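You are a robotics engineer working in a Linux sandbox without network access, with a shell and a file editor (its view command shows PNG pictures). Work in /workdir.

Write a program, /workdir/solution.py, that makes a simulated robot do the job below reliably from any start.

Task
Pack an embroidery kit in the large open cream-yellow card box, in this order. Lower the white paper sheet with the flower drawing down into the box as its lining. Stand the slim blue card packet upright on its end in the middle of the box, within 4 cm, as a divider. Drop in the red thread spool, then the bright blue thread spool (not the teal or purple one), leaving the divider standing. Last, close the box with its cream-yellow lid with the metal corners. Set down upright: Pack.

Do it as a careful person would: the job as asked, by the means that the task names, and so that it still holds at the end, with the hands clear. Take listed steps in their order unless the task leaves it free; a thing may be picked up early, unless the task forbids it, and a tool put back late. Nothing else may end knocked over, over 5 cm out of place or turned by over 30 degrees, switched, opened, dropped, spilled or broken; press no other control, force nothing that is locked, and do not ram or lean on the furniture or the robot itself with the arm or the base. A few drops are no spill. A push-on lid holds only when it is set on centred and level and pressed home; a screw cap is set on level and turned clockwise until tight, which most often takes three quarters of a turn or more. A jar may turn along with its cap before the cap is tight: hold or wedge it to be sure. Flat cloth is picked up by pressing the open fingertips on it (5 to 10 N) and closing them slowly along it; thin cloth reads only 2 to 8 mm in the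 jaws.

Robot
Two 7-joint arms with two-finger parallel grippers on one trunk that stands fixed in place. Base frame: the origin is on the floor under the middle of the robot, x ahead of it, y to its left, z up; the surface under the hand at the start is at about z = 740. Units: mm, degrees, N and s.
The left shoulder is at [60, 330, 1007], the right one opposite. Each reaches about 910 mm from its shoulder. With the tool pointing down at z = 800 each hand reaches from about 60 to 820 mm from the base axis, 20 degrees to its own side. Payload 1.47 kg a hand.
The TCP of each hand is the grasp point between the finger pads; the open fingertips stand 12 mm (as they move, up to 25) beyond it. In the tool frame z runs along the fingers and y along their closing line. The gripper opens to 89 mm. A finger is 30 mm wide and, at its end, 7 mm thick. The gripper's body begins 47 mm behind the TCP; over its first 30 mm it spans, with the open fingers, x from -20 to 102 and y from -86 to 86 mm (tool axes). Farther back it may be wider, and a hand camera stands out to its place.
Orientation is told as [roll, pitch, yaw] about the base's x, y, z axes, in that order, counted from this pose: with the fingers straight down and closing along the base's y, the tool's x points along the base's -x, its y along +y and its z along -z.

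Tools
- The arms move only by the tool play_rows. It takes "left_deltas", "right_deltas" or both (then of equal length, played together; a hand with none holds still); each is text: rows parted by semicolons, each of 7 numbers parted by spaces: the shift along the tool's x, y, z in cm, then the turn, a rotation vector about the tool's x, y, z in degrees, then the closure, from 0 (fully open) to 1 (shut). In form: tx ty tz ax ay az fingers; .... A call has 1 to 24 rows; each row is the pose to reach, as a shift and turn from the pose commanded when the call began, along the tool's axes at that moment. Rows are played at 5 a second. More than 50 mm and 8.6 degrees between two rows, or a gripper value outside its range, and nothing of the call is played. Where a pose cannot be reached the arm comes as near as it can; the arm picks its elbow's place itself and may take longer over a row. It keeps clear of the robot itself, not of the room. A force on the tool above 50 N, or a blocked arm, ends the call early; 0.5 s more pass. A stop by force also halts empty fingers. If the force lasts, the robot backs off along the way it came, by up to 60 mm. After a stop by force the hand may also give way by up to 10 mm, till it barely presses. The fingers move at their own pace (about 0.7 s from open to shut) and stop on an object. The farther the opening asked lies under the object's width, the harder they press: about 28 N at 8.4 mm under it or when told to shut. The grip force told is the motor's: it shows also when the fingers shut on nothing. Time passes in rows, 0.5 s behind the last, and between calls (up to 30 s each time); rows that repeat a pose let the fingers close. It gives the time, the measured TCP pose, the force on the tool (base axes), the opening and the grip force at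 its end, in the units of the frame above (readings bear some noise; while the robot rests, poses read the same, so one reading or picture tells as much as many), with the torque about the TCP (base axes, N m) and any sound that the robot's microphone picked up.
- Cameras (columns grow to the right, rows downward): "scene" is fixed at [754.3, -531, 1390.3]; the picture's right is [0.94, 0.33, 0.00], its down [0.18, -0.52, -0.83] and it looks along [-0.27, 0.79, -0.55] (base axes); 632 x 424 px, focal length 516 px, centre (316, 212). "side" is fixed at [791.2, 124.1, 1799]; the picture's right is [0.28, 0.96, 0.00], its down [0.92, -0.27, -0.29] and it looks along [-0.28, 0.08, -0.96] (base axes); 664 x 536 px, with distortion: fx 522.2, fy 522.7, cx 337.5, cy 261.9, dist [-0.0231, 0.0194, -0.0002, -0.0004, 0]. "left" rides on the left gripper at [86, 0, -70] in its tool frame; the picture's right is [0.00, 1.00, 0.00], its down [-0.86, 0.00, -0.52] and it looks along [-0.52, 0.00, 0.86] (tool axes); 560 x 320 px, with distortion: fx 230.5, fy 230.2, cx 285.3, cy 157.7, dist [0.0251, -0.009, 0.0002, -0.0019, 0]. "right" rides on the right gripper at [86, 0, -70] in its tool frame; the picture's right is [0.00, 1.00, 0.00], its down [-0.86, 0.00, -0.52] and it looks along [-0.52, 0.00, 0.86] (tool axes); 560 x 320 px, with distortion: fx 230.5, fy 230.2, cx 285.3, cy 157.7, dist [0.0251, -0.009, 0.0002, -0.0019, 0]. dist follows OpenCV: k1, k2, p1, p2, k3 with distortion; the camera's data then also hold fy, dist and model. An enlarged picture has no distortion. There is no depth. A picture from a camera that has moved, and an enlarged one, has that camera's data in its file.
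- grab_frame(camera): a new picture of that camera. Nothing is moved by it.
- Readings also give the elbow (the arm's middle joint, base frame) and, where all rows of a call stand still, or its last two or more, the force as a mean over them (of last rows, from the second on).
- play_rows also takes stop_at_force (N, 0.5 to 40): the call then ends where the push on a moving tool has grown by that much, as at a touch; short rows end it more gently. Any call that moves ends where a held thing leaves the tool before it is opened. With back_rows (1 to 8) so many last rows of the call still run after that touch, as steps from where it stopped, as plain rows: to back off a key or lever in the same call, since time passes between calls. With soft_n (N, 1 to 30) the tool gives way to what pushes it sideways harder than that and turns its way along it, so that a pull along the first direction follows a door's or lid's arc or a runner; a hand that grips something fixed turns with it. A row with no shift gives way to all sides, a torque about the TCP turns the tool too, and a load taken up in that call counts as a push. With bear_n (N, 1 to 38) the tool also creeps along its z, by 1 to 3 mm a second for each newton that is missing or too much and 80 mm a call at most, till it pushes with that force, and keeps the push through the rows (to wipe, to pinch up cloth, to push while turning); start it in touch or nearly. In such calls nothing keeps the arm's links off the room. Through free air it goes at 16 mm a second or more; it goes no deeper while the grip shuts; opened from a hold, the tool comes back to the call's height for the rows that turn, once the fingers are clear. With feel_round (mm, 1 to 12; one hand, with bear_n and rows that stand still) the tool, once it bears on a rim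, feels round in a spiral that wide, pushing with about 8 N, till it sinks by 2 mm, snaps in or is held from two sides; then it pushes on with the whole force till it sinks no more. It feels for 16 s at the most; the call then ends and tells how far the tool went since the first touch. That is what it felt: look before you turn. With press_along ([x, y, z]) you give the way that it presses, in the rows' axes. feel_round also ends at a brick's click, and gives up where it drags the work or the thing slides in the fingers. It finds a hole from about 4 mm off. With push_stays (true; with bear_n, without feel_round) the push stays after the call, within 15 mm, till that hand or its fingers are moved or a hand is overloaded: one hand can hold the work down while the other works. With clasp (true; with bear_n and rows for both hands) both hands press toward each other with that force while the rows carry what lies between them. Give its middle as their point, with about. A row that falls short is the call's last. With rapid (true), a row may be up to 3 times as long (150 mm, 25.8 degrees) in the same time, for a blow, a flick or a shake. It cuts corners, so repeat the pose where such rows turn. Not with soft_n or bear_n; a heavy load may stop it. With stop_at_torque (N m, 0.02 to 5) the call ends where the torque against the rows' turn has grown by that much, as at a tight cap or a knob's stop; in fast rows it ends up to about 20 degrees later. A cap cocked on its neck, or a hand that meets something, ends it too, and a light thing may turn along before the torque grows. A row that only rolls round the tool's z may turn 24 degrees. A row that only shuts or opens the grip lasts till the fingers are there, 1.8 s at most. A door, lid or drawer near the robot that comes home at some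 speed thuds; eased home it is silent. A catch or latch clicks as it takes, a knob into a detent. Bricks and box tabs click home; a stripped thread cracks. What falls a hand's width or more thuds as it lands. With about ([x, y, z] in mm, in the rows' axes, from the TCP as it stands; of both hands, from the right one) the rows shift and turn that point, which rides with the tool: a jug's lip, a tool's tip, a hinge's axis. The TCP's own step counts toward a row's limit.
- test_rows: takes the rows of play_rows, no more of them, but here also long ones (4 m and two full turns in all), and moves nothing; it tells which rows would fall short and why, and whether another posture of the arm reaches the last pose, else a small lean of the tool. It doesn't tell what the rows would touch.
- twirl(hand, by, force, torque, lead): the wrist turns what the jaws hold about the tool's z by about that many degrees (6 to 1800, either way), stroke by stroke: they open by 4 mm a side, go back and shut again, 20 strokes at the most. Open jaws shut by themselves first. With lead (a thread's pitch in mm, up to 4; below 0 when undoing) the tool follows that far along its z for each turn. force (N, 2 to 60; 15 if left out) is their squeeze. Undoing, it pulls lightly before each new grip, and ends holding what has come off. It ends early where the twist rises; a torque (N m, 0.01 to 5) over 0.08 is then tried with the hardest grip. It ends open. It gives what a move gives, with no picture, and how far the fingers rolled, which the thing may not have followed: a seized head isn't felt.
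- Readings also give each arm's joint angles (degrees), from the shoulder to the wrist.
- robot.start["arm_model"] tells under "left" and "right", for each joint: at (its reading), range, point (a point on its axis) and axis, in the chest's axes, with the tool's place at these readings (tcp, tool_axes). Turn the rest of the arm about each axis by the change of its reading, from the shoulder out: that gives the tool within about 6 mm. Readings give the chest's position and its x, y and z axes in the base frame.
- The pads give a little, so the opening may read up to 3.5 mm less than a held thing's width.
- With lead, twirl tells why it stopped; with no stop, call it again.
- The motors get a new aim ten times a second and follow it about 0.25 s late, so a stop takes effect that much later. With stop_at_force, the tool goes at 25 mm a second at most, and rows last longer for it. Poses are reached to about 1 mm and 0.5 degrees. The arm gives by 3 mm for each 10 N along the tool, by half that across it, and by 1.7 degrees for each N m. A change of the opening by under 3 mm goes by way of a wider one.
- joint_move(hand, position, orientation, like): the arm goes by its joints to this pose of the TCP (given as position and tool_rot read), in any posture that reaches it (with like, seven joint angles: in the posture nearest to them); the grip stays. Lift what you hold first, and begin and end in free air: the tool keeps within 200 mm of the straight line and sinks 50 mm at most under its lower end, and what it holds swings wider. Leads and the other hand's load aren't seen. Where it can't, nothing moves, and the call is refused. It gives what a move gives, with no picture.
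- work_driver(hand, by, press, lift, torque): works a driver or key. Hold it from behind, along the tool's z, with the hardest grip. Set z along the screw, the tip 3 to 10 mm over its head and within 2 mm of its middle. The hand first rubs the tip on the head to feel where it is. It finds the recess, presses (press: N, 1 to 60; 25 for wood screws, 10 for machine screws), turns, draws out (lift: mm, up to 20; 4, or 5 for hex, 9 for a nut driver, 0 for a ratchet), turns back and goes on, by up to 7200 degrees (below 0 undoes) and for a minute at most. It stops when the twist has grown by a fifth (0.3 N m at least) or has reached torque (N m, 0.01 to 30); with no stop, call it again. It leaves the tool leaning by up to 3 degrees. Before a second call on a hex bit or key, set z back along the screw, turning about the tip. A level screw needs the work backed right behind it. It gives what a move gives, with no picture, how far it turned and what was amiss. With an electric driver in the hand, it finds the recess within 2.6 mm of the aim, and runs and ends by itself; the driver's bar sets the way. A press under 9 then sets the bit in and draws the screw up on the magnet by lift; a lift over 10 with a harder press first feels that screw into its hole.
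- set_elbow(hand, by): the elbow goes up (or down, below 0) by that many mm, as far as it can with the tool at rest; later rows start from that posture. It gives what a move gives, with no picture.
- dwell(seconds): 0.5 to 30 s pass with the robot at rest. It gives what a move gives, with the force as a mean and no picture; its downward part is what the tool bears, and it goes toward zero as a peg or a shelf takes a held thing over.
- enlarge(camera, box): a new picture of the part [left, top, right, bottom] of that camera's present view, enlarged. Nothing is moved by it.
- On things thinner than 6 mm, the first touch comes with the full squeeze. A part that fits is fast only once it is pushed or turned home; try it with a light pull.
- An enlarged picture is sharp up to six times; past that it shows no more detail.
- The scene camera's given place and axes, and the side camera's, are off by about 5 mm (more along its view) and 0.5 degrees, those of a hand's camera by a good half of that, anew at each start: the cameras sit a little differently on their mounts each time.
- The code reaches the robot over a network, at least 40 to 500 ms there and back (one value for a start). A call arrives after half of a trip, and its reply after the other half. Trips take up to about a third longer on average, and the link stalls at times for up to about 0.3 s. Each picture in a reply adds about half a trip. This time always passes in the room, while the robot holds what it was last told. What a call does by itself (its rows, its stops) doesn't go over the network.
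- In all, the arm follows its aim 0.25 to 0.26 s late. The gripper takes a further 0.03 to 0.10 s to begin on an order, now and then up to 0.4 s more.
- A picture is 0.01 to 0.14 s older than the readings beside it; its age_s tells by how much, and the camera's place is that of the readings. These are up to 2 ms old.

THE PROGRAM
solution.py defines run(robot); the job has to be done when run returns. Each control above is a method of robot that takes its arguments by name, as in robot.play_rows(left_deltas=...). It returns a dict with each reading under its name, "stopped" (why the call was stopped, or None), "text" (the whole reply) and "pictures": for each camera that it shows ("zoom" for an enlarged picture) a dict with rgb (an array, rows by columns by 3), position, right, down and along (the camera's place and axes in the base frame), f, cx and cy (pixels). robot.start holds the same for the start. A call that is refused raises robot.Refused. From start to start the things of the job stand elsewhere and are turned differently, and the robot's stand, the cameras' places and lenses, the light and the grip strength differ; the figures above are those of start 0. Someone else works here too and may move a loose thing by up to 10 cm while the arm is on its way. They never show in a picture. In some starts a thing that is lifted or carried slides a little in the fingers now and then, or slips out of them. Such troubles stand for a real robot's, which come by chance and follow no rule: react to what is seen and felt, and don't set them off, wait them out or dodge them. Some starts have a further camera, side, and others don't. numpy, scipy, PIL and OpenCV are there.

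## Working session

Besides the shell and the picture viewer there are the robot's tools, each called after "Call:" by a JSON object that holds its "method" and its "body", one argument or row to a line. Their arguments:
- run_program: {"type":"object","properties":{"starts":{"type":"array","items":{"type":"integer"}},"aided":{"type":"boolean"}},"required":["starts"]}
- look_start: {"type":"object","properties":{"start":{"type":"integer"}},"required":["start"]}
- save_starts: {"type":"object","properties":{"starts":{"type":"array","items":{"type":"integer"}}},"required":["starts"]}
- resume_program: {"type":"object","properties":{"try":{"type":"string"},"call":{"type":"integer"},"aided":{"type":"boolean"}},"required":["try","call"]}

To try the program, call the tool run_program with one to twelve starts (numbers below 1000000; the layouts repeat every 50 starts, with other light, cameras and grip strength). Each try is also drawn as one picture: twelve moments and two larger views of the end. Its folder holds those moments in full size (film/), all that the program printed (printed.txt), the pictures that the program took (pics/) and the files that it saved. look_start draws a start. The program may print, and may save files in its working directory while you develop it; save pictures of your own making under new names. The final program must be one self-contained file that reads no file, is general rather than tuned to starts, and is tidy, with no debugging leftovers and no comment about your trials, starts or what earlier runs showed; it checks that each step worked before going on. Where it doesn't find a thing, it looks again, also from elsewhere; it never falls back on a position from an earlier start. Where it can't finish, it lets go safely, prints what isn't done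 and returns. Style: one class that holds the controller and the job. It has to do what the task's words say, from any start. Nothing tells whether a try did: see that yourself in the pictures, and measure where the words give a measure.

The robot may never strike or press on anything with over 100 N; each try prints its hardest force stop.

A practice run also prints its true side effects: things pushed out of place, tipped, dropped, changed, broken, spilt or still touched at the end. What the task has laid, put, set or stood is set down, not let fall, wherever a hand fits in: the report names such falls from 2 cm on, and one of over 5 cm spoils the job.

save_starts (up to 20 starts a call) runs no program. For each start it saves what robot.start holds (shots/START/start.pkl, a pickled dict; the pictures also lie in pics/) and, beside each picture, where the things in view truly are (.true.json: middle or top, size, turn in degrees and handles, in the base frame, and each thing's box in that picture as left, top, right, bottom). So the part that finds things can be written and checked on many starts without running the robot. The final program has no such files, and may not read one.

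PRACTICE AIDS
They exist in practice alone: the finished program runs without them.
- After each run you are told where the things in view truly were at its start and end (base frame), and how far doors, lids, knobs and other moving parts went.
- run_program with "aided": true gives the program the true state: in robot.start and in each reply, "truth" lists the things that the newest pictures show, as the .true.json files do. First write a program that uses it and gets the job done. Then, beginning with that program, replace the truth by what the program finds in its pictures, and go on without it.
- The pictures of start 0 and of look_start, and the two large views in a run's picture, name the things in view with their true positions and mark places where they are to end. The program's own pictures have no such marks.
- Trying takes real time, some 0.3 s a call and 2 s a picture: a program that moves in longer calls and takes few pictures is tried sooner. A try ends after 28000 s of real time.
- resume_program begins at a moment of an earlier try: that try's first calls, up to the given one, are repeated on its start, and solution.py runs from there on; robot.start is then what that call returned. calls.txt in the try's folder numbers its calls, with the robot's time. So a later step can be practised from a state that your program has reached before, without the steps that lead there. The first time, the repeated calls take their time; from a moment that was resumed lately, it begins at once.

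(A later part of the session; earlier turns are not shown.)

```bash
cd /workdir; cat src/15_vision.py src/20_eye.py
```

```text
    # ------------------------------------------------------------------ pictures

    def view(self, camera, picture):
        """A picture freed of distortion and colour cast, with its camera and the pixels that the hand leaves free."""
        lens = np.array([[picture["f"], 0, picture["cx"]], [0, picture.get("fy", picture["f"]), picture["cy"]], [0, 0, 1]])
        rgb = np.asarray(picture["rgb"], np.float32)
        image = cv2.undistort(np.dstack([rgb, np.ones_like(rgb[..., 0])]), lens, vec(*picture.get("dist", [0] * 5)))
        low, high = rgb.min(axis=2), rgb.max(axis=2)
        neutral = rgb[(low > 130) & (high < 250) & (low > 0.83 * high)]
        if len(neutral) > self.white[camera][0]:
            self.white[camera] = (len(neutral), np.median(neutral / neutral.mean(axis=1, keepdims=True), axis=0))
        view = Record(camera=camera, lens=lens, origin=vec(*picture["position"]), layers={},
                      axes=np.column_stack([picture["right"], picture["down"], picture["along"]]),
                      rgb=image[..., :3], free=(image[..., 3] > 0.99).astype(np.uint8))
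        p, R = self.pose(camera)
        blocks = self.hand_blocks(self.state[camera + "_opening"])
        load = [vec(1, self.overhang, 1) * list(product(*self.BULK[self.carrying]))] if self.carrying else []
        for points in blocks[:2] + [np.vstack(blocks[2:6])] + load:
            cover = self.silhouette(view, p + points @ R.T)
            cv2.fillConvexPoly(view.free, cover, 0)
            cv2.polylines(view.free, [cover], True, 0, int(lens[0, 0] / 12))
        return view

    def camera_pose(self, view):
        """The camera's place and axes, corrected by what is known about its mount."""
        mount = self.mount[view.camera]
        return view.origin + view.axes @ mount[:3], view.axes @ turned(mount[3:])

    def project(self, view, points):
        origin, axes = self.camera_pose(view)
        local = (points - origin) @ axes
        return local[..., :2] / np.maximum(local[..., 2:], 1.0) * view.lens.diagonal()[:2] + view.lens[:2, 2]

    def silhouette(self, view, points):
        return cv2.convexHull(np.clip(self.project(view, points), -3000, 3000).astype(np.int32))

    def unproject(self, view, pixel, height):
        origin, axes = self.camera_pose(view)
        ray = axes @ np.linalg.solve(view.lens, vec(*pixel, 1))
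        return origin + ray * (height - origin[2]) / min(ray[2], -0.05)

    @staticmethod
    def sample(layer, pixels):
        return map_coordinates(layer, [pixels[..., 1], pixels[..., 0]], output=float, order=1)

    def colour(self, view, name):
        """Where a picture has a thing's colour (for the sheet, its ink), from 0 to 1."""
        rgb = cv2.GaussianBlur(view.rgb, (0, 0), 0.6)
        rgb = np.where(rgb.max(axis=2, keepdims=True) > 252, rgb, rgb / self.white[view.camera][1]).astype(np.float32)
        hue, saturation, value = cv2.split(cv2.cvtColor(rgb, cv2.COLOR_RGB2HSV))
        red, green, blue = cv2.split(rgb)
        if name in self.COLOUR:
            middle, spread, palest = self.COLOUR[name]
            coloured = (np.abs(wrapped(hue - middle)) < spread) & (saturation > palest) & (value > 25)
            if name == "packet" and "box" in self.things:
                # The warm light inside the box turns the packet's printed face grey.
                opening = self.silhouette(view, self.corners("box", self.things["box"])[1::2])
                inside = cv2.fillConvexPoly(np.zeros_like(view.free), opening, 1) > 0
                coloured |= inside & (green + 15 > 1.16 * red) & (saturation < 0.25) & (value < 150)
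            return coloured
        if name == "sheet":
            grey, patch = rgb.mean(axis=2), np.ones((7, 7), np.uint8)
            paper = cv2.morphologyEx(grey, cv2.MORPH_CLOSE, patch)
            blank = (paper > 100) & (saturation < 0.2) & (cv2.morphologyEx(paper, cv2.MORPH_GRADIENT, patch) < 25)
            return np.clip((paper - grey - 4) / 8, 0, 1) * cv2.erode(blank.astype(np.uint8), patch)
        return (green - blue - 0.7 * (red - green) > 0.09 * green) & (red > green - 4) & (saturation < 0.68) & (value > 70)

    def layer(self, view, name, blur=0.0):
        """A thing's colour in the free part of a picture, blurred."""
        if (name, blur) not in view.layers:
            free = view.free.astype(np.float32)
            view.layers[name, blur] = (self.colour(view, name) * free).astype(np.float32) if not blur else (
                cv2.GaussianBlur(self.layer(view, name), (0, 0), blur) / np.maximum(cv2.GaussianBlur(free, (0, 0), blur), 0.05))
        return view.layers[name, blur]

    # ------------------------------------------------------------------ things in pictures

    def rim(self, name, thing, eye):
        """The corners of the outline of a thing's coloured part as seen from above, in its own frame."""
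        if name in self.SPOOLS:
            end, radius = self.THREAD[name]
            angles = np.radians(azimuth(((eye - thing.p) @ thing.R)[1:]) + np.linspace(-86, 86, 9))
            arc = np.column_stack([0 * angles + end, radius * np.cos(angles), radius * np.sin(angles)])
            return np.vstack([arc, arc[::-1] * vec(-1, 1, 1)])
        corners = self.corners(name, thing)
        flat = (corners - eye)[:, :2] / np.minimum((corners - eye)[:, 2:], -1.0)
        return (corners[cv2.convexHull(flat.astype(np.float32), returnPoints=False).ravel()] - thing.p) @ thing.R

    def rests(self, name):
        """The ways in which a thing can rest: the height of its middle and its rotation."""
        if name == "lid":
            return [(self.TABLE + height, np.eye(3)) for height in (95, 111, 16)]
        turns = {"box": [(0, 0, 0)], "packet": [(0, 0, 0), (90, 0, 0), (0, 90, 0)]}.get(name, [(0, 0, 0), (0, 90, 0)])
        return [(self.TABLE + np.abs(turned(turn)[2]) @ self.SIZE[name] / 2, turned(turn)) for turn in turns]

    def outline(self, view, name, thing):
        """The visible points of a thing's outline in its own frame, and what part of the whole outline they are."""
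        ring = self.rim(name, thing, view.origin)
        ring = np.vstack([ring, ring[:1]])
        way = np.append(0, np.cumsum(np.linalg.norm(np.diff(ring, axis=0), axis=1)))
        steps = np.linspace(0, way[-1], 120, endpoint=False)
        points = np.column_stack([np.interp(steps, way, column) for column in ring.T])
        if name == "box":
            points = points[points[:, 2] > self.SIZE[name][2] / 2 - 1]
        if name == "lid":
            points = points[np.any(np.abs(points[:, :2]) < self.SIZE[name][:2] / 2 - 35, axis=1)]
        pixels = self.project(view, thing.p + points @ thing.R.T)
        visible = (self.sample(view.free, pixels) > 0.99) & np.all((pixels > 3) & (pixels < vec(*view.free.shape[::-1]) - 4), axis=1)
        return points[visible], visible.sum() / len(steps)

    def misses(self, name, thing, outlines, blur):
        """How far the outlines are from the edge of the thing's colour: 0 on it, up to 1 in size away from it."""
        return np.concatenate([2 * self.sample(self.layer(view, name, blur), self.project(view, thing.p + points @ thing.R.T)) - 1
                               for view, points in outlines])

    @staticmethod
    def shifted(thing, change):
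        """A thing moved by x, y and yaw, and further by z and two tilts if they are given."""
        x, y, yaw, z, *tilt = np.pad(change, (0, 6 - len(change)))
        return Record(p=thing.p + vec(x, y, z), R=turned([*tilt, 0]) @ yawed(yaw) @ thing.R, yaw=thing.yaw + yaw)

    def fit(self, name, thing, views, blurs, freedom=3):
        """Moves a thing till its outline lies on the edges in the views; rates the match and how much of it shows."""
        for blur in blurs:
            outlines = [(view, self.outline(view, name, thing)[0]) for view in views]
            thing = self.shifted(thing, least_squares(
                lambda change: np.append(self.misses(name, self.shifted(thing, change), outlines, blur), change / 50),
                np.zeros(freedom), x_scale=4.0, max_nfev=12, ftol=1e-3).x)
        points, shown = zip(*(self.outline(view, name, thing) for view in views))
        hits = 1 - np.abs(self.misses(name, thing, list(zip(views, points)), self.tolerance))
        sides = np.abs(np.vstack(points)[:, :2] / self.SIZE[name][:2]).argmax(axis=1)
        groups = [hits[sides == 0], hits[sides == 1]] if name in self.LARGE else [hits]
        thing.match, thing.shown = min(group.sum() / max(len(group), 8) for group in groups), max(shown)
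        return thing

    def calibrate(self, sightings):
        """Fits the cameras' mounts, together with the things seen, to (name, thing, views) sightings."""
        def unpack(values):
            self.mount = dict(zip(self.HANDS, values[:12].reshape(2, 6) * self.MOUNT_PLAY))
            return [self.shifted(thing, change) for (_, thing, _), change in zip(sightings, values[12:].reshape(-1, 3))]

        values = np.append([self.mount[hand] / self.MOUNT_PLAY for hand in self.HANDS], np.zeros(3 * len(sightings)))
        for blur in (4, 2.5, 1.5):
            outlines = [[(view, self.outline(view, name, thing)[0]) for view in views]
                        for (name, _, views), thing in zip(sightings, unpack(values))]
            values = least_squares(lambda values: np.concatenate([values[:12], values[12:] / 50] + [
                self.misses(name, thing, outline, blur) for (name, _, _), thing, outline in zip(sightings, unpack(values), outlines)]),
                values, ftol=1e-4, method="lm").x
        self.tolerance = 2.0
        return unpack(values)

    def drawings(self, view):
        """Poses of the sheet, from matching the daisy with its leaf and caption to the ink in a view."""
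        x, y = np.mgrid[-50:51:2.0, -72:73:2.0].reshape(2, -1)
        points, blossom = np.column_stack([x, y, 0 * x]), vec(9, 15, 0)
        drawing = np.interp(np.linalg.norm(points - blossom, axis=1), [5, 8, 22, 33], [0, 1, 0.8, 0])
        for start, end, width in (((-39.5, 26), (-39.5, 62), 5), ((-16, -21), (-3, -37), 6), ((-20, -14), (-34, -46), 2)):
            stroke = np.linspace(start, end, 15)
            drawing += np.exp(-(np.hypot(x - stroke[:, :1], y - stroke[:, 1:]).min(axis=0) / width) ** 4)

        def unlikeness(pose):
            pixels = self.project(view, vec(*pose[:2], self.TABLE + 1) + (points - blossom) @ yawed(pose[2]).T)
            free = self.sample(view.free, pixels)
            ink = self.sample(self.layer(view, "sheet", 1.2), pixels)
            ink, expected = ((values - values @ free / (free.sum() + 1)) * free for values in (ink, drawing))
            return -(ink @ expected) / (np.linalg.norm(ink) + 0.5) / np.linalg.norm(drawing - drawing.mean())

        found, density = [], self.layer(view, "sheet", 10) * view.free
        while len(found) < 3 and density.max() > 0.01:
            peak = cv2.minMaxLoc(density)[3]
            cv2.circle(density, peak, 30, 0, -1)
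            middle = vec(*self.unproject(view, peak, self.TABLE)[:2], 0)
            start = min((middle + offset for offset in product((-12, 0, 12), (-12, 0, 12), range(0, 360, 15))), key=unlikeness)
            best = minimize(unlikeness, start, method="Nelder-Mead", options=dict(
                initial_simplex=start + 6 * np.eye(4, 3), xatol=0.3, fatol=0.002))
            R = yawed(best.x[2])
            found.append(Record(p=vec(*best.x[:2], self.TABLE) - R @ blossom, R=R, yaw=best.x[2], match=-best.fun, shown=1.0))
        return found

    def blanks(self, view):
        """Poses of the sheet where its drawing is hidden or creased: sharp-edged patches, yellower than the table."""
        rgb = cv2.GaussianBlur(view.rgb, (0, 0), 1.5)
        yellow = (rgb[..., :2].mean(axis=2) - rgb[..., 2]) / np.maximum(rgb.mean(axis=2), 20)
        edges = (cv2.morphologyEx(yellow, cv2.MORPH_GRADIENT, np.ones((5, 5))) > 0.018) * view.free
        found = []
        for level in np.arange(-0.1, 0.2, 0.008):
            patches = cv2.morphologyEx(cv2.inRange(yellow, level, level + 0.12) * view.free, cv2.MORPH_OPEN, np.ones((9, 9)))
            for contour in cv2.findContours(patches, cv2.RETR_LIST, cv2.CHAIN_APPROX_NONE)[0]:
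                if 150 < len(contour) < 1200:
                    ring = np.float32([self.unproject(view, pixel, self.TABLE)[:2] for pixel in contour[::4, 0]])
                    middle, sides, yaw = cv2.minAreaRect(ring)
                    yaw += 90 * (sides[0] > sides[1])
                    match = (cv2.contourArea(ring) / (np.prod(sides) + 1) * self.sample(edges, contour[:, 0]).mean()
                             - np.linalg.norm(sorted(sides) - self.SIZE["sheet"][:2]) / 170
                             - excess(np.linalg.norm(middle - self.things["sheet"].p[:2]), 200, 350))
                    found.append(Record(p=vec(*middle, self.TABLE), R=yawed(yaw), yaw=yaw, match=match, shown=1.0))
        return found

    def rectangles(self, name, views):
        """The two places where a cream rectangle as large as the box or lid shows best at the height of the rim."""
        cell, half = 8.0, self.SIZE[name][:2, None, None] / 2
        grid = np.stack(np.mgrid[0:1100:cell, -650:950:cell, self.RIM - 6:self.RIM - 5], axis=-1)[:, :, 0]
        seen = plan = 0
        for view in views:
            pixels = self.project(view, grid)
            free = self.sample(view.free, pixels)
            seen, plan = seen + free, plan + free * (self.sample(self.layer(view, name, 1.5), pixels) - 0.5)
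        plan, yaws, scores = plan / np.maximum(seen, 1), np.arange(0, 180, 6), []
        for yaw in yaws:
            beyond = (np.abs(np.tensordot(yawed(-yaw)[:2, :2], np.mgrid[-27:28, -27:28] * cell, 1)) - half).max(axis=0)
            inside, around = beyond < 0, (beyond >= 0) & (beyond < 2 * cell)
            scores.append(cv2.filter2D(plan, -1, inside / inside.sum() - around / around.sum(), borderType=cv2.BORDER_CONSTANT))
        best, turn, found = np.max(scores, axis=0), yaws[np.argmax(scores, axis=0)], []
        for _ in range(2):
            at = np.unravel_index(best.argmax(), best.shape)
            found.append((grid[at][:2], float(turn[at])))
            best[np.linalg.norm(grid - grid[at], axis=2) < 150] = -1
        return found

    def blobs(self, name, view):
        """Poses of a small thing, fitted to each patch of its colour that is about as large as it."""
        layer = cv2.morphologyEx(self.layer(view, name), cv2.MORPH_CLOSE, np.ones((3, 3)))
        count, _, stats, middles = cv2.connectedComponentsWithStats(layer.astype(np.uint8))
        found = []
        for blob, (height, R) in product(range(1, count), self.rests(name)):
            p = self.unproject(view, middles[blob], height)
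            area = stats[blob, 4] * ((p - view.origin) @ view.axes[:, 2] / view.lens[0, 0]) ** 2
            if self.in_range(p) and 300 < area < 4 * self.SIZE[name][0] * self.SIZE[name][2]:
                p += UP * (self.support(p) - self.TABLE)
                yaws = [0] if name in self.SPOOLS and abs(R[2, 0]) > 0.5 else range(0, 180, 30)
                blurs = (6, 3) if stats[blob, 4] > 700 else (3,)
                tries = [self.fit(name, Record(p=p, R=yawed(yaw) @ R, yaw=yaw), [view], blurs) for yaw in yaws]
                found.append(self.fit(name, max(tries, key=lambda thing: thing.match), [view], (2, 1.2)))
        return found

    def evenness(self, name, thing, views):
        """Near 1 for the lid's even top, much less for the shaded inside of the open box."""
        points = np.array(list(product(np.linspace(-0.47, 0.47, 21), np.linspace(-0.47, 0.47, 21), [0.5]))) * self.SIZE[name]
        ratios = []
        for view in views:
            pixels = self.project(view, thing.p + points @ thing.R.T)
            cream = pixels[self.sample(self.layer(view, name), pixels) > 0.99]
            if len(cream) > 40:
                blue = self.sample(view.rgb[..., 2], cream)
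                ratios.append(np.percentile(blue, 15) / np.percentile(blue, 85))
        return np.median(ratios) if ratios else np.nan

    def candidates(self, name, views):
        if name == "sheet":
            found = [thing for view in views for thing in self.drawings(view) if self.in_range(thing.p)]
            if name in self.things and all(thing.match < self.convincing[name] for thing in found):
                found = [thing for view in views for thing in self.blanks(view) if self.in_range(thing.p)]
            return found
        if name in self.LARGE:
            return [self.fit(name, Record(p=vec(*middle, height), R=yawed(yaw + turn), yaw=yaw + turn), views, (10, 6, 3, 1.5))
                    for (middle, yaw), turn, (height, _) in product(self.rectangles(name, views), (0, 90), self.rests(name))]
        return [thing for view in views for thing in self.blobs(name, view)]

    def rating(self, name, thing, views, shown):
        """How well a pose explains the views, less so if the thing would have tipped; 0 if it is not convincing."""
        if thing.shown < shown or thing.match < self.convincing[name]:
            return 0.0
        if name in self.LARGE and thing.shown > 0.4 and (self.evenness(name, thing, views) > 0.7) != (name == "lid"):
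            return 0.0
        tipped = abs(thing.R[2] @ (self.things[name].R[2] if name in self.things else UP)) < 0.5
        return thing.match + 0.3 * thing.shown - 0.17 * tipped

    def follow(self, name, views):
        """The rating and the pose that come of fitting a thing from its last pose; a part of its outline will do."""
        thing = self.fit(name, self.things[name], views, (6, 3, 1.5))
        return self.rating(name, thing, views, 0.15 if name in self.LARGE else 0.55), thing

    def recognise(self, name, views):
        """Takes a thing's pose from some views; tells whether it was seen in them. What is packed goes with the box."""
        rated = [self.follow(name, views) if name in self.things and name != "sheet" else (0.0, None)]
        if name not in self.LARGE or not rated[0][0]:
            rated += [(self.rating(name, thing, views, 0.45 if name in self.LARGE else 0.8), thing)
                      for thing in self.candidates(name, views)]
        rating, thing = max(rated, key=lambda pair: pair[0])
        if rating and name == "box" and name in self.things:
            box = self.things[name]
            turn = wrapped(thing.yaw - box.yaw, 180)
            for other in self.done | {name}:
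                p = self.things[other].p
                self.things[other] = self.shifted(self.things[other], (*(thing.p + yawed(turn) @ (p - box.p) - p)[:2], turn))
        elif rating:
            self.things[name] = thing
        return rating > 0

    # ------------------------------------------------------------------ looking

    def view_pose(self, hand, target, distance, slant=0.0, swivel=0.0):
        """A pose whose camera has the target a little above the middle of its picture."""
        heading = azimuth(target - self.shoulder[hand]) + swivel
        for pitch in np.arange(21 + slant, 70, 3):
            R = self.tool(heading, pitch)
            p = target - R @ (self.CAMERA + distance * vec(-0.358, 0, 0.934))
            if self.posture(hand, p, R)[0] <= self.REACH:
                break
        return p, R

    def look(self, hand="left", enlarged=False):
        if enlarged:
            return self.view(hand, self.call("enlarge", camera=hand, box=[140, 30, 420, 190])["pictures"]["zoom"])
        return self.view(hand, self.call("grab_frame", camera=hand)["pictures"][hand])

    def look_from(self, p, R, hand="left"):
        """A view from a pose, or from as near to it as the arm gets."""
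        with suppress(RuntimeError):
            self.travel(p, R, hand)
        return self.look(hand)

    def look_at(self, target, distance, hand="left", slant=0.0, swivel=0.0):
        return self.look_from(*self.view_pose(hand, target, distance, slant, swivel), hand)

    def find(self, name):
        """Looks for a thing from above its last place, from around it and then all over the table; returns the view.

        After a search in vain, a poorer match will do, as for a thing that leans or is partly hidden.
        """
        places = [(*self.things[name].p[:2], slant, swivel)
                  for slant, swivel in ((0, 0), (18, 55), (18, -55))] if name in self.things else []
        places += [(x, y, 0, 0) for x, ys in ((450, (300, 550)), (650, (550, 300, 50)), (450, (50, -200)),
                                              (330, (200, 500)), (760, (400, 150))) for y in ys]
        height, distance = (self.RIM, 350) if name in self.LARGE else (self.TABLE, 340)
        for x, y, slant, swivel in places:
            view = self.look_at(vec(x, y, height), distance, "left", slant, swivel)
            if self.recognise(name, [view, self.look(enlarged=True)] if name == "sheet" else [view]):
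                return view
        self.convincing[name] *= 0.85
        raise RuntimeError("the %s is not to be seen" % name)

    def redness(self, view):
        """By how much the packet's printed face is redder above its middle than below, times how squarely it shows."""
        packet = self.things["packet"]
        facing = unit(view.origin - packet.p) @ packet.R[:, 1]
        points = np.array(list(product(range(-12, 13, 4), [10 * np.sign(facing)], range(-22, 23, 4))))
        pixels = self.project(view, packet.p + points @ packet.R.T)
        redness = self.sample(view.rgb[..., 0] - view.rgb[..., 1], pixels) * np.sign(points[:, 2])
        return 2 * redness.mean() * abs(facing) * self.sample(view.free, pixels).min()

    def study_packet(self, first):
        """Looks at the packet from a second side, takes the pose that fits both views, and tells top from foot."""
        seen, points, options = self.things["packet"], self.hand_points(self.OPEN), []
        prisms = self.prisms(("packet",), self.over_box(seen.p))
        for slant, swivel in product((18, 27, 36), range(-120, 121, 20)):
            p, R = self.view_pose("left", seen.p, 340, slant, swivel)
            eye = p + R @ self.CAMERA
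            cost = (excess(-abs(unit(eye - seen.p) @ seen.R[:, 1]), -0.55, 0.08) + excess(-np.linalg.norm(eye - first.origin), -120, 30)
                    + 60 * (self.clearance(np.linspace(seen.p, eye, 30), prisms) < 10) + (slant / 30) ** 2)
            options.append(Record(p=p, R=R, gap=None, points=points, cost=cost))
        sight = self.choose(options, prisms, "look at the packet")
        views = [first, self.look_from(sight.p, sight.R)]
        poses = [thing for thing in self.candidates("packet", views) + [seen] if np.linalg.norm(thing.p - seen.p) < 90]
        packet = self.things["packet"] = max((self.fit("packet", thing, views, (4, 2, 1.2)) for thing in poses),
                                             key=lambda thing: thing.match)
        redness = sum(map(self.redness, views))
        self.packet_top = packet.R[:, 2] * np.sign(redness) * (abs(redness) > 6)

    def survey(self):
        """Finds all the things, and calibrates the left camera on the box and the lid."""
        self.park("right")
        self.grip(0)
        self.sightings = []
        views = [self.look_at(target, distance) for target, distance in (
            (vec(470, 440, 760), 470), (vec(680, 150, 800), 470), (vec(380, -20, 835), 420))]
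        for name in self.LARGE:
            seen = views if self.recognise(name, views) else [self.find(name)]
            if name == "box":
                sideways = self.look_at(self.box_point(0, 0, self.RIM), 330, swivel=-65)
                seen = seen + [sideways] if self.confirms(name, sideways) else seen
            self.sightings.append((name, self.things[name], seen))
        self.things["box"], self.things["lid"] = self.calibrate(self.sightings)
        for name in self.CONTENTS:
            if not self.recognise(name, views) or name == "packet":
                self.find(name)
        self.spare_place = self.things["sheet"].p

    def displacement(self, name, pose):
        """How far a thing's ends are from where they would be in another pose."""
        thing = self.things[name]
        turn = np.radians(abs(wrapped(thing.yaw - pose.yaw, 180)))
        return np.linalg.norm(thing.p - pose.p) + turn * np.max(self.SIZE[name][:2]) / 2

    def confirms(self, name, view):
        """Whether a view shows a thing where it is thought to be."""
        rating, pose = self.follow(name, [view])
        return rating > 0 and self.displacement(name, pose) < 20
```

```bash
cd /workdir; cat src/30_job.py
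```

```text
    # ------------------------------------------------------------------ taking and placing

    def box_point(self, x, y, height):
        box = self.things["box"]
        return vec(box.p[0], box.p[1], height) + box.R @ vec(x, y, 0)

    def over_box(self, p):
        box = self.things["box"]
        return bool(np.all(np.abs((p - box.p) @ box.R)[:2] < self.SIZE["box"][:2] / 2))

    def in_range(self, p):
        return self.over_box(p) or 150 < p[0] < 810 and abs(p[1]) < 780

    def support(self, p):
        return self.FLOOR if self.over_box(p) else self.TABLE

    def drag(self, name):
        """Draws a thing that the fingers cannot get round into the open, with the shut fingertips on top of it."""
        thing, hand = self.things[name], self.hand_points(0)
        prisms, corners = self.prisms((name,), self.over_box(thing.p)), self.corners(name, thing)
        way = max((yawed(angle)[:, 0] * length for angle, length in product(range(0, 360, 20), (30, 55, 80))),
                  key=lambda way: self.clearance(corners + way, prisms) - np.linalg.norm(thing.p + way - self.spare_place) / 10)
        spot = thing.p + UP * self.extent(name, UP) / 2 + unit(way) * self.extent(name, unit(way)) / 8
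        options = []
        for heading, pitch in product(range(0, 360, 15), range(-30, 41, 10)):
            R = self.tool(heading, pitch)
            lowest_edge = R @ vec(-15 * np.sign(pitch), 0, self.fingertip(0))
            options.append(Record(p=spot - lowest_edge, R=R, gap=0, points=np.vstack([hand, hand + way @ R]), cost=abs(pitch)))
        push = self.choose(options, prisms, "get at the " + name)
        self.travel(vec(*push.p[:2], self.TRAVEL), push.R, gap=0)
        if not self.descend(push.p + UP * 8, push.R, margin=4) or self.go(push.p - UP * 8, push.R, step=2, stop_at_force=2):
            p, R = self.pose("left")
            self.play({"left": [(p + way * k, R, 0) for k in np.linspace(-0.15, 1, 22).clip(0)]},
                      bear_n=4, press_along=[float(value) for value in -UP @ R])
        self.rise(step=20)
        self.find("box")
        self.find(name)

    def hover(self, name, plan):
        """Brings the hand over a planned pose and looks again, till the thing that the plan is about has stayed put."""
        for leeway in range(9, 25, 2):
            try:
                chosen, before = plan(), self.things[name]
            except RuntimeError:
                if self.carrying:
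                    raise
                self.drag(name)
                continue
            above = vec(*chosen.p[:2], self.headroom() if self.carrying else max(chosen.p[2] + 100, 882))
            if self.travel(above, chosen.R, gap=chosen.gap, step=25 if self.carrying else 40):
                return None
            if not self.recognise(name, [self.look()]):
                self.find(name)
                if self.displacement(name, before) < leeway:
                    self.travel(above, chosen.R, step=25)
            if self.displacement(name, before) < leeway:
                turn = yawed(wrapped(self.things[name].yaw - before.yaw, 180))
                chosen.p, chosen.R = self.things[name].p + turn @ (chosen.p - before.p), turn @ chosen.R
                return chosen
        raise RuntimeError("the %s does not stay in one place" % name)

    def descend(self, p, R, margin=6.0, lead=0.0):
        """Goes down to a pose from above it, shifted by lead, and stops at a touch; tells whether it came within the margin."""
        above = vec(*p[:2], min(self.pose("left")[0][2], self.RIM + 90)) + lead
        if not self.go(above, self.within_reach("left", above, R), step=20):
            self.go(p, R, step=5, stop_at_force=6)
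        arrived = np.linalg.norm(self.pose("left")[0] - p) < margin
        if not arrived:
            self.shunned.append((p, R))
        return arrived

    def grasps(self, name, pitches):
        """The ways to take a thing by two of its sides, the narrow way round being the cheaper."""
        thing, options = self.things[name], []
        lowest = self.FLOOR + 6 if self.over_box(thing.p) else self.TABLE + 2.5
        for turn, pitch, play in product((0, 90, 180, 270), pitches, (36, 26, 16)):
            R = self.tool(thing.yaw + turn, pitch)
            width = self.extent(name, R[:, 1])
            height = max(lowest + self.depth(R, width - 4), thing.p[2] + self.extent(name, UP) / 2 - 17)
            if width < 60:
                gap = min(width + play, self.OPEN)
                options.append(Record(p=vec(*(thing.p - 10 * R[:, 2])[:2], height), R=R, pitch=pitch, width=width, gap=gap,
                                      points=self.hand_points(gap), cost=(36 - play) / 5 + 12 * (width > 40)))
        return options

    def holds(self, grasp):
        return abs(self.state["left_opening"] - grasp.width) < 6 and self.state["left_gripper_force"] > 8

    def pick(self, name, plan):
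        """Grasps and lifts a thing; returns the grasp if it is in the hand."""
        grasp = self.hover(name, plan)
        if grasp and self.descend(grasp.p, grasp.R):
            self.grip(grasp.width - 7, rows=6)
            self.grip(0)
            self.carrying = name
            if self.holds(grasp) and not self.rise(step=20) and self.holds(grasp):
                return grasp
        return None

    def lower_into_box(self, plan, margin, held):
        """Takes what the hand holds down to a planned pose in the box; returns the pose if it got there."""
        for _ in range(4):
            place = self.hover("box", plan)
            if not held():
                return None
            if place and self.descend(place.p, place.R, margin, getattr(place, "lead", 0.0)):
                return place
            self.rise(step=20)
        raise RuntimeError("something is in the way of the %s" % self.carrying)

    def expect_below(self, name):
        """Notes that a thing has fallen from the hand, so that the search for it begins there."""
        self.things[name] = self.shifted(self.things[name], (self.pose("left")[0] - self.things[name].p)[:2])

    def let_go(self, play):
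        """Eases the fingers off what they hold, opens them a little and lifts the hand clear."""
        width = self.state["left_opening"]
        if self.carrying and width > 6:
            self.grip(width - 5)
            self.grip(min(width + 8, self.OPEN), rows=5)
            self.grip(min(width + play, self.OPEN))
        elif self.carrying:
            self.expect_below(self.carrying)
            self.grip(play)
        self.carrying = None
        self.rise(step=20)

    # ------------------------------------------------------------------ the sheet

    def plan_pinch(self):
        """A pose with one fingertip on the sheet's margin and the other on the table beyond a short edge.

        Later attempts take a wider margin.
        """
        sheet, margin, options = self.things["sheet"], min(43 + 4 * self.attempts["sheet"], 63), []
        gap = margin + 19
        points = self.hand_points(gap)
        for end, side, skew, shift in product((90, 270), (1, -1), (-8, 0, 8), range(-24, 25, 8)):
            outward = sheet.yaw + end
            offset = vec(self.SIZE["sheet"][1] / 2 - margin + gap / 2, shift, self.fingertip(gap) + 1)
            options.append(Record(p=sheet.p + yawed(outward) @ offset, R=self.tool(outward + skew - 90 * side),
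                                  gap=gap, side=side, points=points, cost=(shift / 5) ** 2 + (skew / 3) ** 2))
        return self.choose(options, self.prisms(), "pinch the sheet")

    def pinch(self, grasp):
        """Presses the fingertips down and gathers the sheet's margin between them; tells whether they hold it."""
        if not self.descend(grasp.p + UP * 7, grasp.R) or not self.go(grasp.p - UP * 13, grasp.R, step=3, stop_at_force=3):
            return False
        p, R = self.pose("left")
        self.play({"left": [(p, R, grasp.gap)] * 2}, bear_n=8)
        p, R = self.pose("left")
        self.play({"left": [(p + UP * (self.fingertip(gap) - self.fingertip(grasp.gap)), R, gap)
                            for gap in [*np.linspace(grasp.gap, 0, int(grasp.gap / 3.5))[1:], 0]]}, bear_n=8)
        self.go(self.pose("left")[0] + UP * 20, step=4)
        return self.state["left_opening"] > 0.5 and not self.slipped

    def plan_lining(self, grasp):
        """The pose in which the held sheet lies in the middle of the box's floor.

        The hand comes down to it at a slant, so that the sheet trails and spreads out.
        """
        box, sheet, points, options = self.things["box"], self.things["sheet"], self.hand_points(self.LINING_GAP), []
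        heading = azimuth(grasp.R[:, 0])
        hold = (sheet.p - grasp.p) @ yawed(heading) * vec(1, 1, 0)
        for turn, pitch in product(range(0, 360, 15), (0, 7, 14, 21)):
            R = self.tool(box.yaw + turn, pitch)
            cost = (wrapped(turn + sheet.yaw - heading, 180) / 10) ** 2 + (pitch / 7) ** 2
            for x, y in product(range(-30, 31, 15), range(-30, 31, 10)):
                p = self.box_point(x, y, self.FLOOR + 12 + self.depth(R, 0)) - yawed(box.yaw + turn) @ hold
                options.append(Record(p=p, R=R, gap=None, points=points, lead=65 * grasp.side * R[:, 1],
                                      cost=cost + (x / 14) ** 2 + (y / 24) ** 2))
        return self.choose(options, self.prisms(hollow=True), "lower the sheet into the box")

    def lay_sheet(self):
        self.slipped = False
        grasp = self.hover("sheet", self.plan_pinch)
        if grasp and self.pinch(grasp):
            self.carrying, self.overhang = "sheet", grasp.side
            self.rise(step=20)
            place = not self.slipped and self.lower_into_box(lambda: self.plan_lining(grasp), 15, lambda: not self.slipped)
            if place:
                box, across = self.things["box"], place.R[:, 1]
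                self.fold = ((place.p - box.p) @ across * across @ box.R)[:2]
            self.carrying = None
        if self.slipped:
            self.expect_below("sheet")
        self.grip(self.LINING_GAP, rows=10)
        self.rise(self.RIM - 55, step=5)
        self.rise(step=20)

    def lined(self, view):
        """Whether a good part of the sheet shows on the floor of the box."""
        floor = np.array([self.box_point(x, y, self.FLOOR) for x in range(-100, 101, 5) for y in range(-135, 136, 5)])
        pixels = self.project(view, floor)
        paper = (self.sample(self.layer(view, "box"), pixels) < 0.1) & (self.sample(view.rgb.min(axis=2) * view.free, pixels) > 100)
        return 25 * paper.sum() > 0.35 * np.prod(self.SIZE["sheet"][:2])

    # ------------------------------------------------------------------ the packet

    def upright(self):
        return abs(self.things["packet"].R[2, 2]) > 0.9

    def plan_standing(self, grasp, in_box):
        """A pose 12 mm above the one in which the held packet rests in the box's middle, or on a spare place.

        A packet that stays lying is turned so that its top is easy to get at.
        """
        box, options = self.things["box"], []
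        points = np.vstack([self.hand_points(grasp.width + 30), grasp.corners])
        off_fold = -unit(self.fold) * np.clip(68 - np.linalg.norm(self.fold), 0, 14)
        feet = [self.box_point(*off_fold, self.FLOOR)] if in_box else [
            self.spare_place + vec(x, y, 0) for x, y in product((0, -50, 50), repeat=2)]
        handy = yawed(azimuth(self.spare_place - self.shoulder["left"]) + 150)[:, 0]
        for foot, turn in product(feet, range(0, 360, 10)):
            R = self.tool(box.yaw + turn, grasp.final)
            cost = ((wrapped(turn, 90 if grasp.width > 40 else 180) / 30) ** 2 if in_box
                    else np.linalg.norm(foot - feet[0]) / 50 - 12 * (R @ grasp.top) @ handy)
            options.append(Record(p=foot - yawed(box.yaw + turn) @ grasp.hold + UP * 12, R=R, gap=0, points=points, cost=cost))
        return self.choose(options, self.prisms(("packet",), in_box), "set the packet down")

    def packet_grasp(self, grasp, shift, top):
        """A grasp moved along the packet, with the pitch and the hold at which the given side of the packet is on top."""
        packet, p = self.things["packet"], grasp.p + shift
        final = grasp.pitch if top[2] > 0.5 else grasp.pitch - 90 * np.sign(grasp.pitch)
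        foot = packet.p - top * self.extent("packet", top) / 2
        return Record(**{**vars(grasp), "p": p}, final=final, hold=self.tool(0, final) @ ((foot - p) @ grasp.R),
                      corners=(self.corners("packet", packet) - p) @ grasp.R, top=self.packet_top @ grasp.R)

    def plan_packet(self):
        """A grasp at the packet's top; if it lies, a slanted one, from which a quarter turn stands it up.

        Where there is no room for that, any grasp will do that gets it into the open.
        """
        packet, upright, options, costs = self.things["packet"], self.upright(), [], {}
        for grasp in self.grasps("packet", (0, 5, 10, 15, 20, -10) if upright else (-35, -25, -15, 50, 60, 70)):
            top = UP if upright else -np.sign(grasp.pitch) * unit(grasp.R[:, 0] * vec(1, 1, 0))
            if not upright and top @ self.packet_top < 0.5:
                continue
            grasp = self.packet_grasp(grasp, top * 35 * (not upright), top)
            if grasp.pitch not in costs:
                try:
                    costs[grasp.pitch] = self.plan_standing(grasp, upright).cost
                except RuntimeError:
                    costs[grasp.pitch] = np.inf
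            grasp.cost += costs[grasp.pitch] + ((abs(grasp.final) - 45 * (not upright)) / 12) ** 2
            options.append(grasp)
        for grasp, shift in product([] if upright else self.grasps("packet", range(-20, 31, 10)), range(-36, 37, 18)):
            options.append(self.packet_grasp(grasp, packet.R[:, 2] * shift, UP))
            options[-1].cost += 70 + (grasp.pitch / 15) ** 2 + (shift / 20) ** 2
        return self.choose(options, self.prisms(("packet",), self.over_box(packet.p)), "grasp the packet")

    def stand_packet(self):
        grasp, place = self.pick("packet", self.plan_packet), None
        if grasp and self.upright():
            place = self.lower_into_box(lambda: self.plan_standing(grasp, True), 15, lambda: self.holds(grasp))
        elif grasp:
            place = self.plan_standing(grasp, False)
            self.travel(vec(*place.p[:2], self.TRAVEL), place.R, step=25)
            self.descend(place.p, place.R)
        if place and self.holds(grasp):
            self.go(place.p - UP * 30, place.R, step=1.5, stop_at_force=3)
            packet = self.things["packet"]
            self.things["packet"] = Record(
                p=place.p + place.R @ grasp.corners.mean(axis=0) - UP * 12, R=place.R @ grasp.R.T @ packet.R,
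                yaw=packet.yaw + azimuth(place.R[:, 1]) - azimuth(grasp.R[:, 1]))
        self.let_go(30)

    # ------------------------------------------------------------------ the spools

    def plan_spool(self, name):
        options = self.grasps(name, (0, 10, 20, -10, 30))
        for grasp in options:
            grasp.cost += ((grasp.pitch - 8) / 10) ** 2
        return self.choose(options, self.prisms((name,), self.over_box(self.things[name].p)), "grasp the " + name)

    def plan_drop(self, name, grasp):
        """A pose just over the box's floor, well away from the divider and from the sheet's fold."""
        box, options = self.things["box"], []
        points = np.vstack([self.hand_points(grasp.width + 12), list(product((-30, 0, 30), (-15, 15), (0, 28)))])
        places = []
        for x, y in product((-60, -30, 0, 30, 60), (-95, -80, -65, 65, 80, 95)):
            on_fold = abs((vec(x, y) - self.fold) @ unit(self.fold)) < 55
            places.append((self.box_point(x, y, self.FLOOR + grasp.p[2] - self.TABLE + 3 + 22 * on_fold),
                           (x / 60) ** 2 + ((abs(y) - 85) / 20) ** 2 + 10 * on_fold))
        for turn, pitch in product(range(0, 360, 15), (0, 15, 30)):
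            R = self.tool(box.yaw + turn, pitch)
            options += [Record(p=p + UP * (0.3 * pitch + fall), R=R, gap=0, points=points, cost=cost + (pitch / 15) ** 2 + (fall / 10) ** 2)
                        for (p, cost), fall in product(places, (0, 15, 30))]
        return self.choose(options, self.prisms((name,), hollow=True), "put the %s into the box" % name)

    def drop_spool(self, name):
        grasp = self.pick(name, lambda: self.plan_spool(name))
        if grasp:
            self.lower_into_box(lambda: self.plan_drop(name, grasp), 20, lambda: self.holds(grasp))
        self.let_go(12)
```

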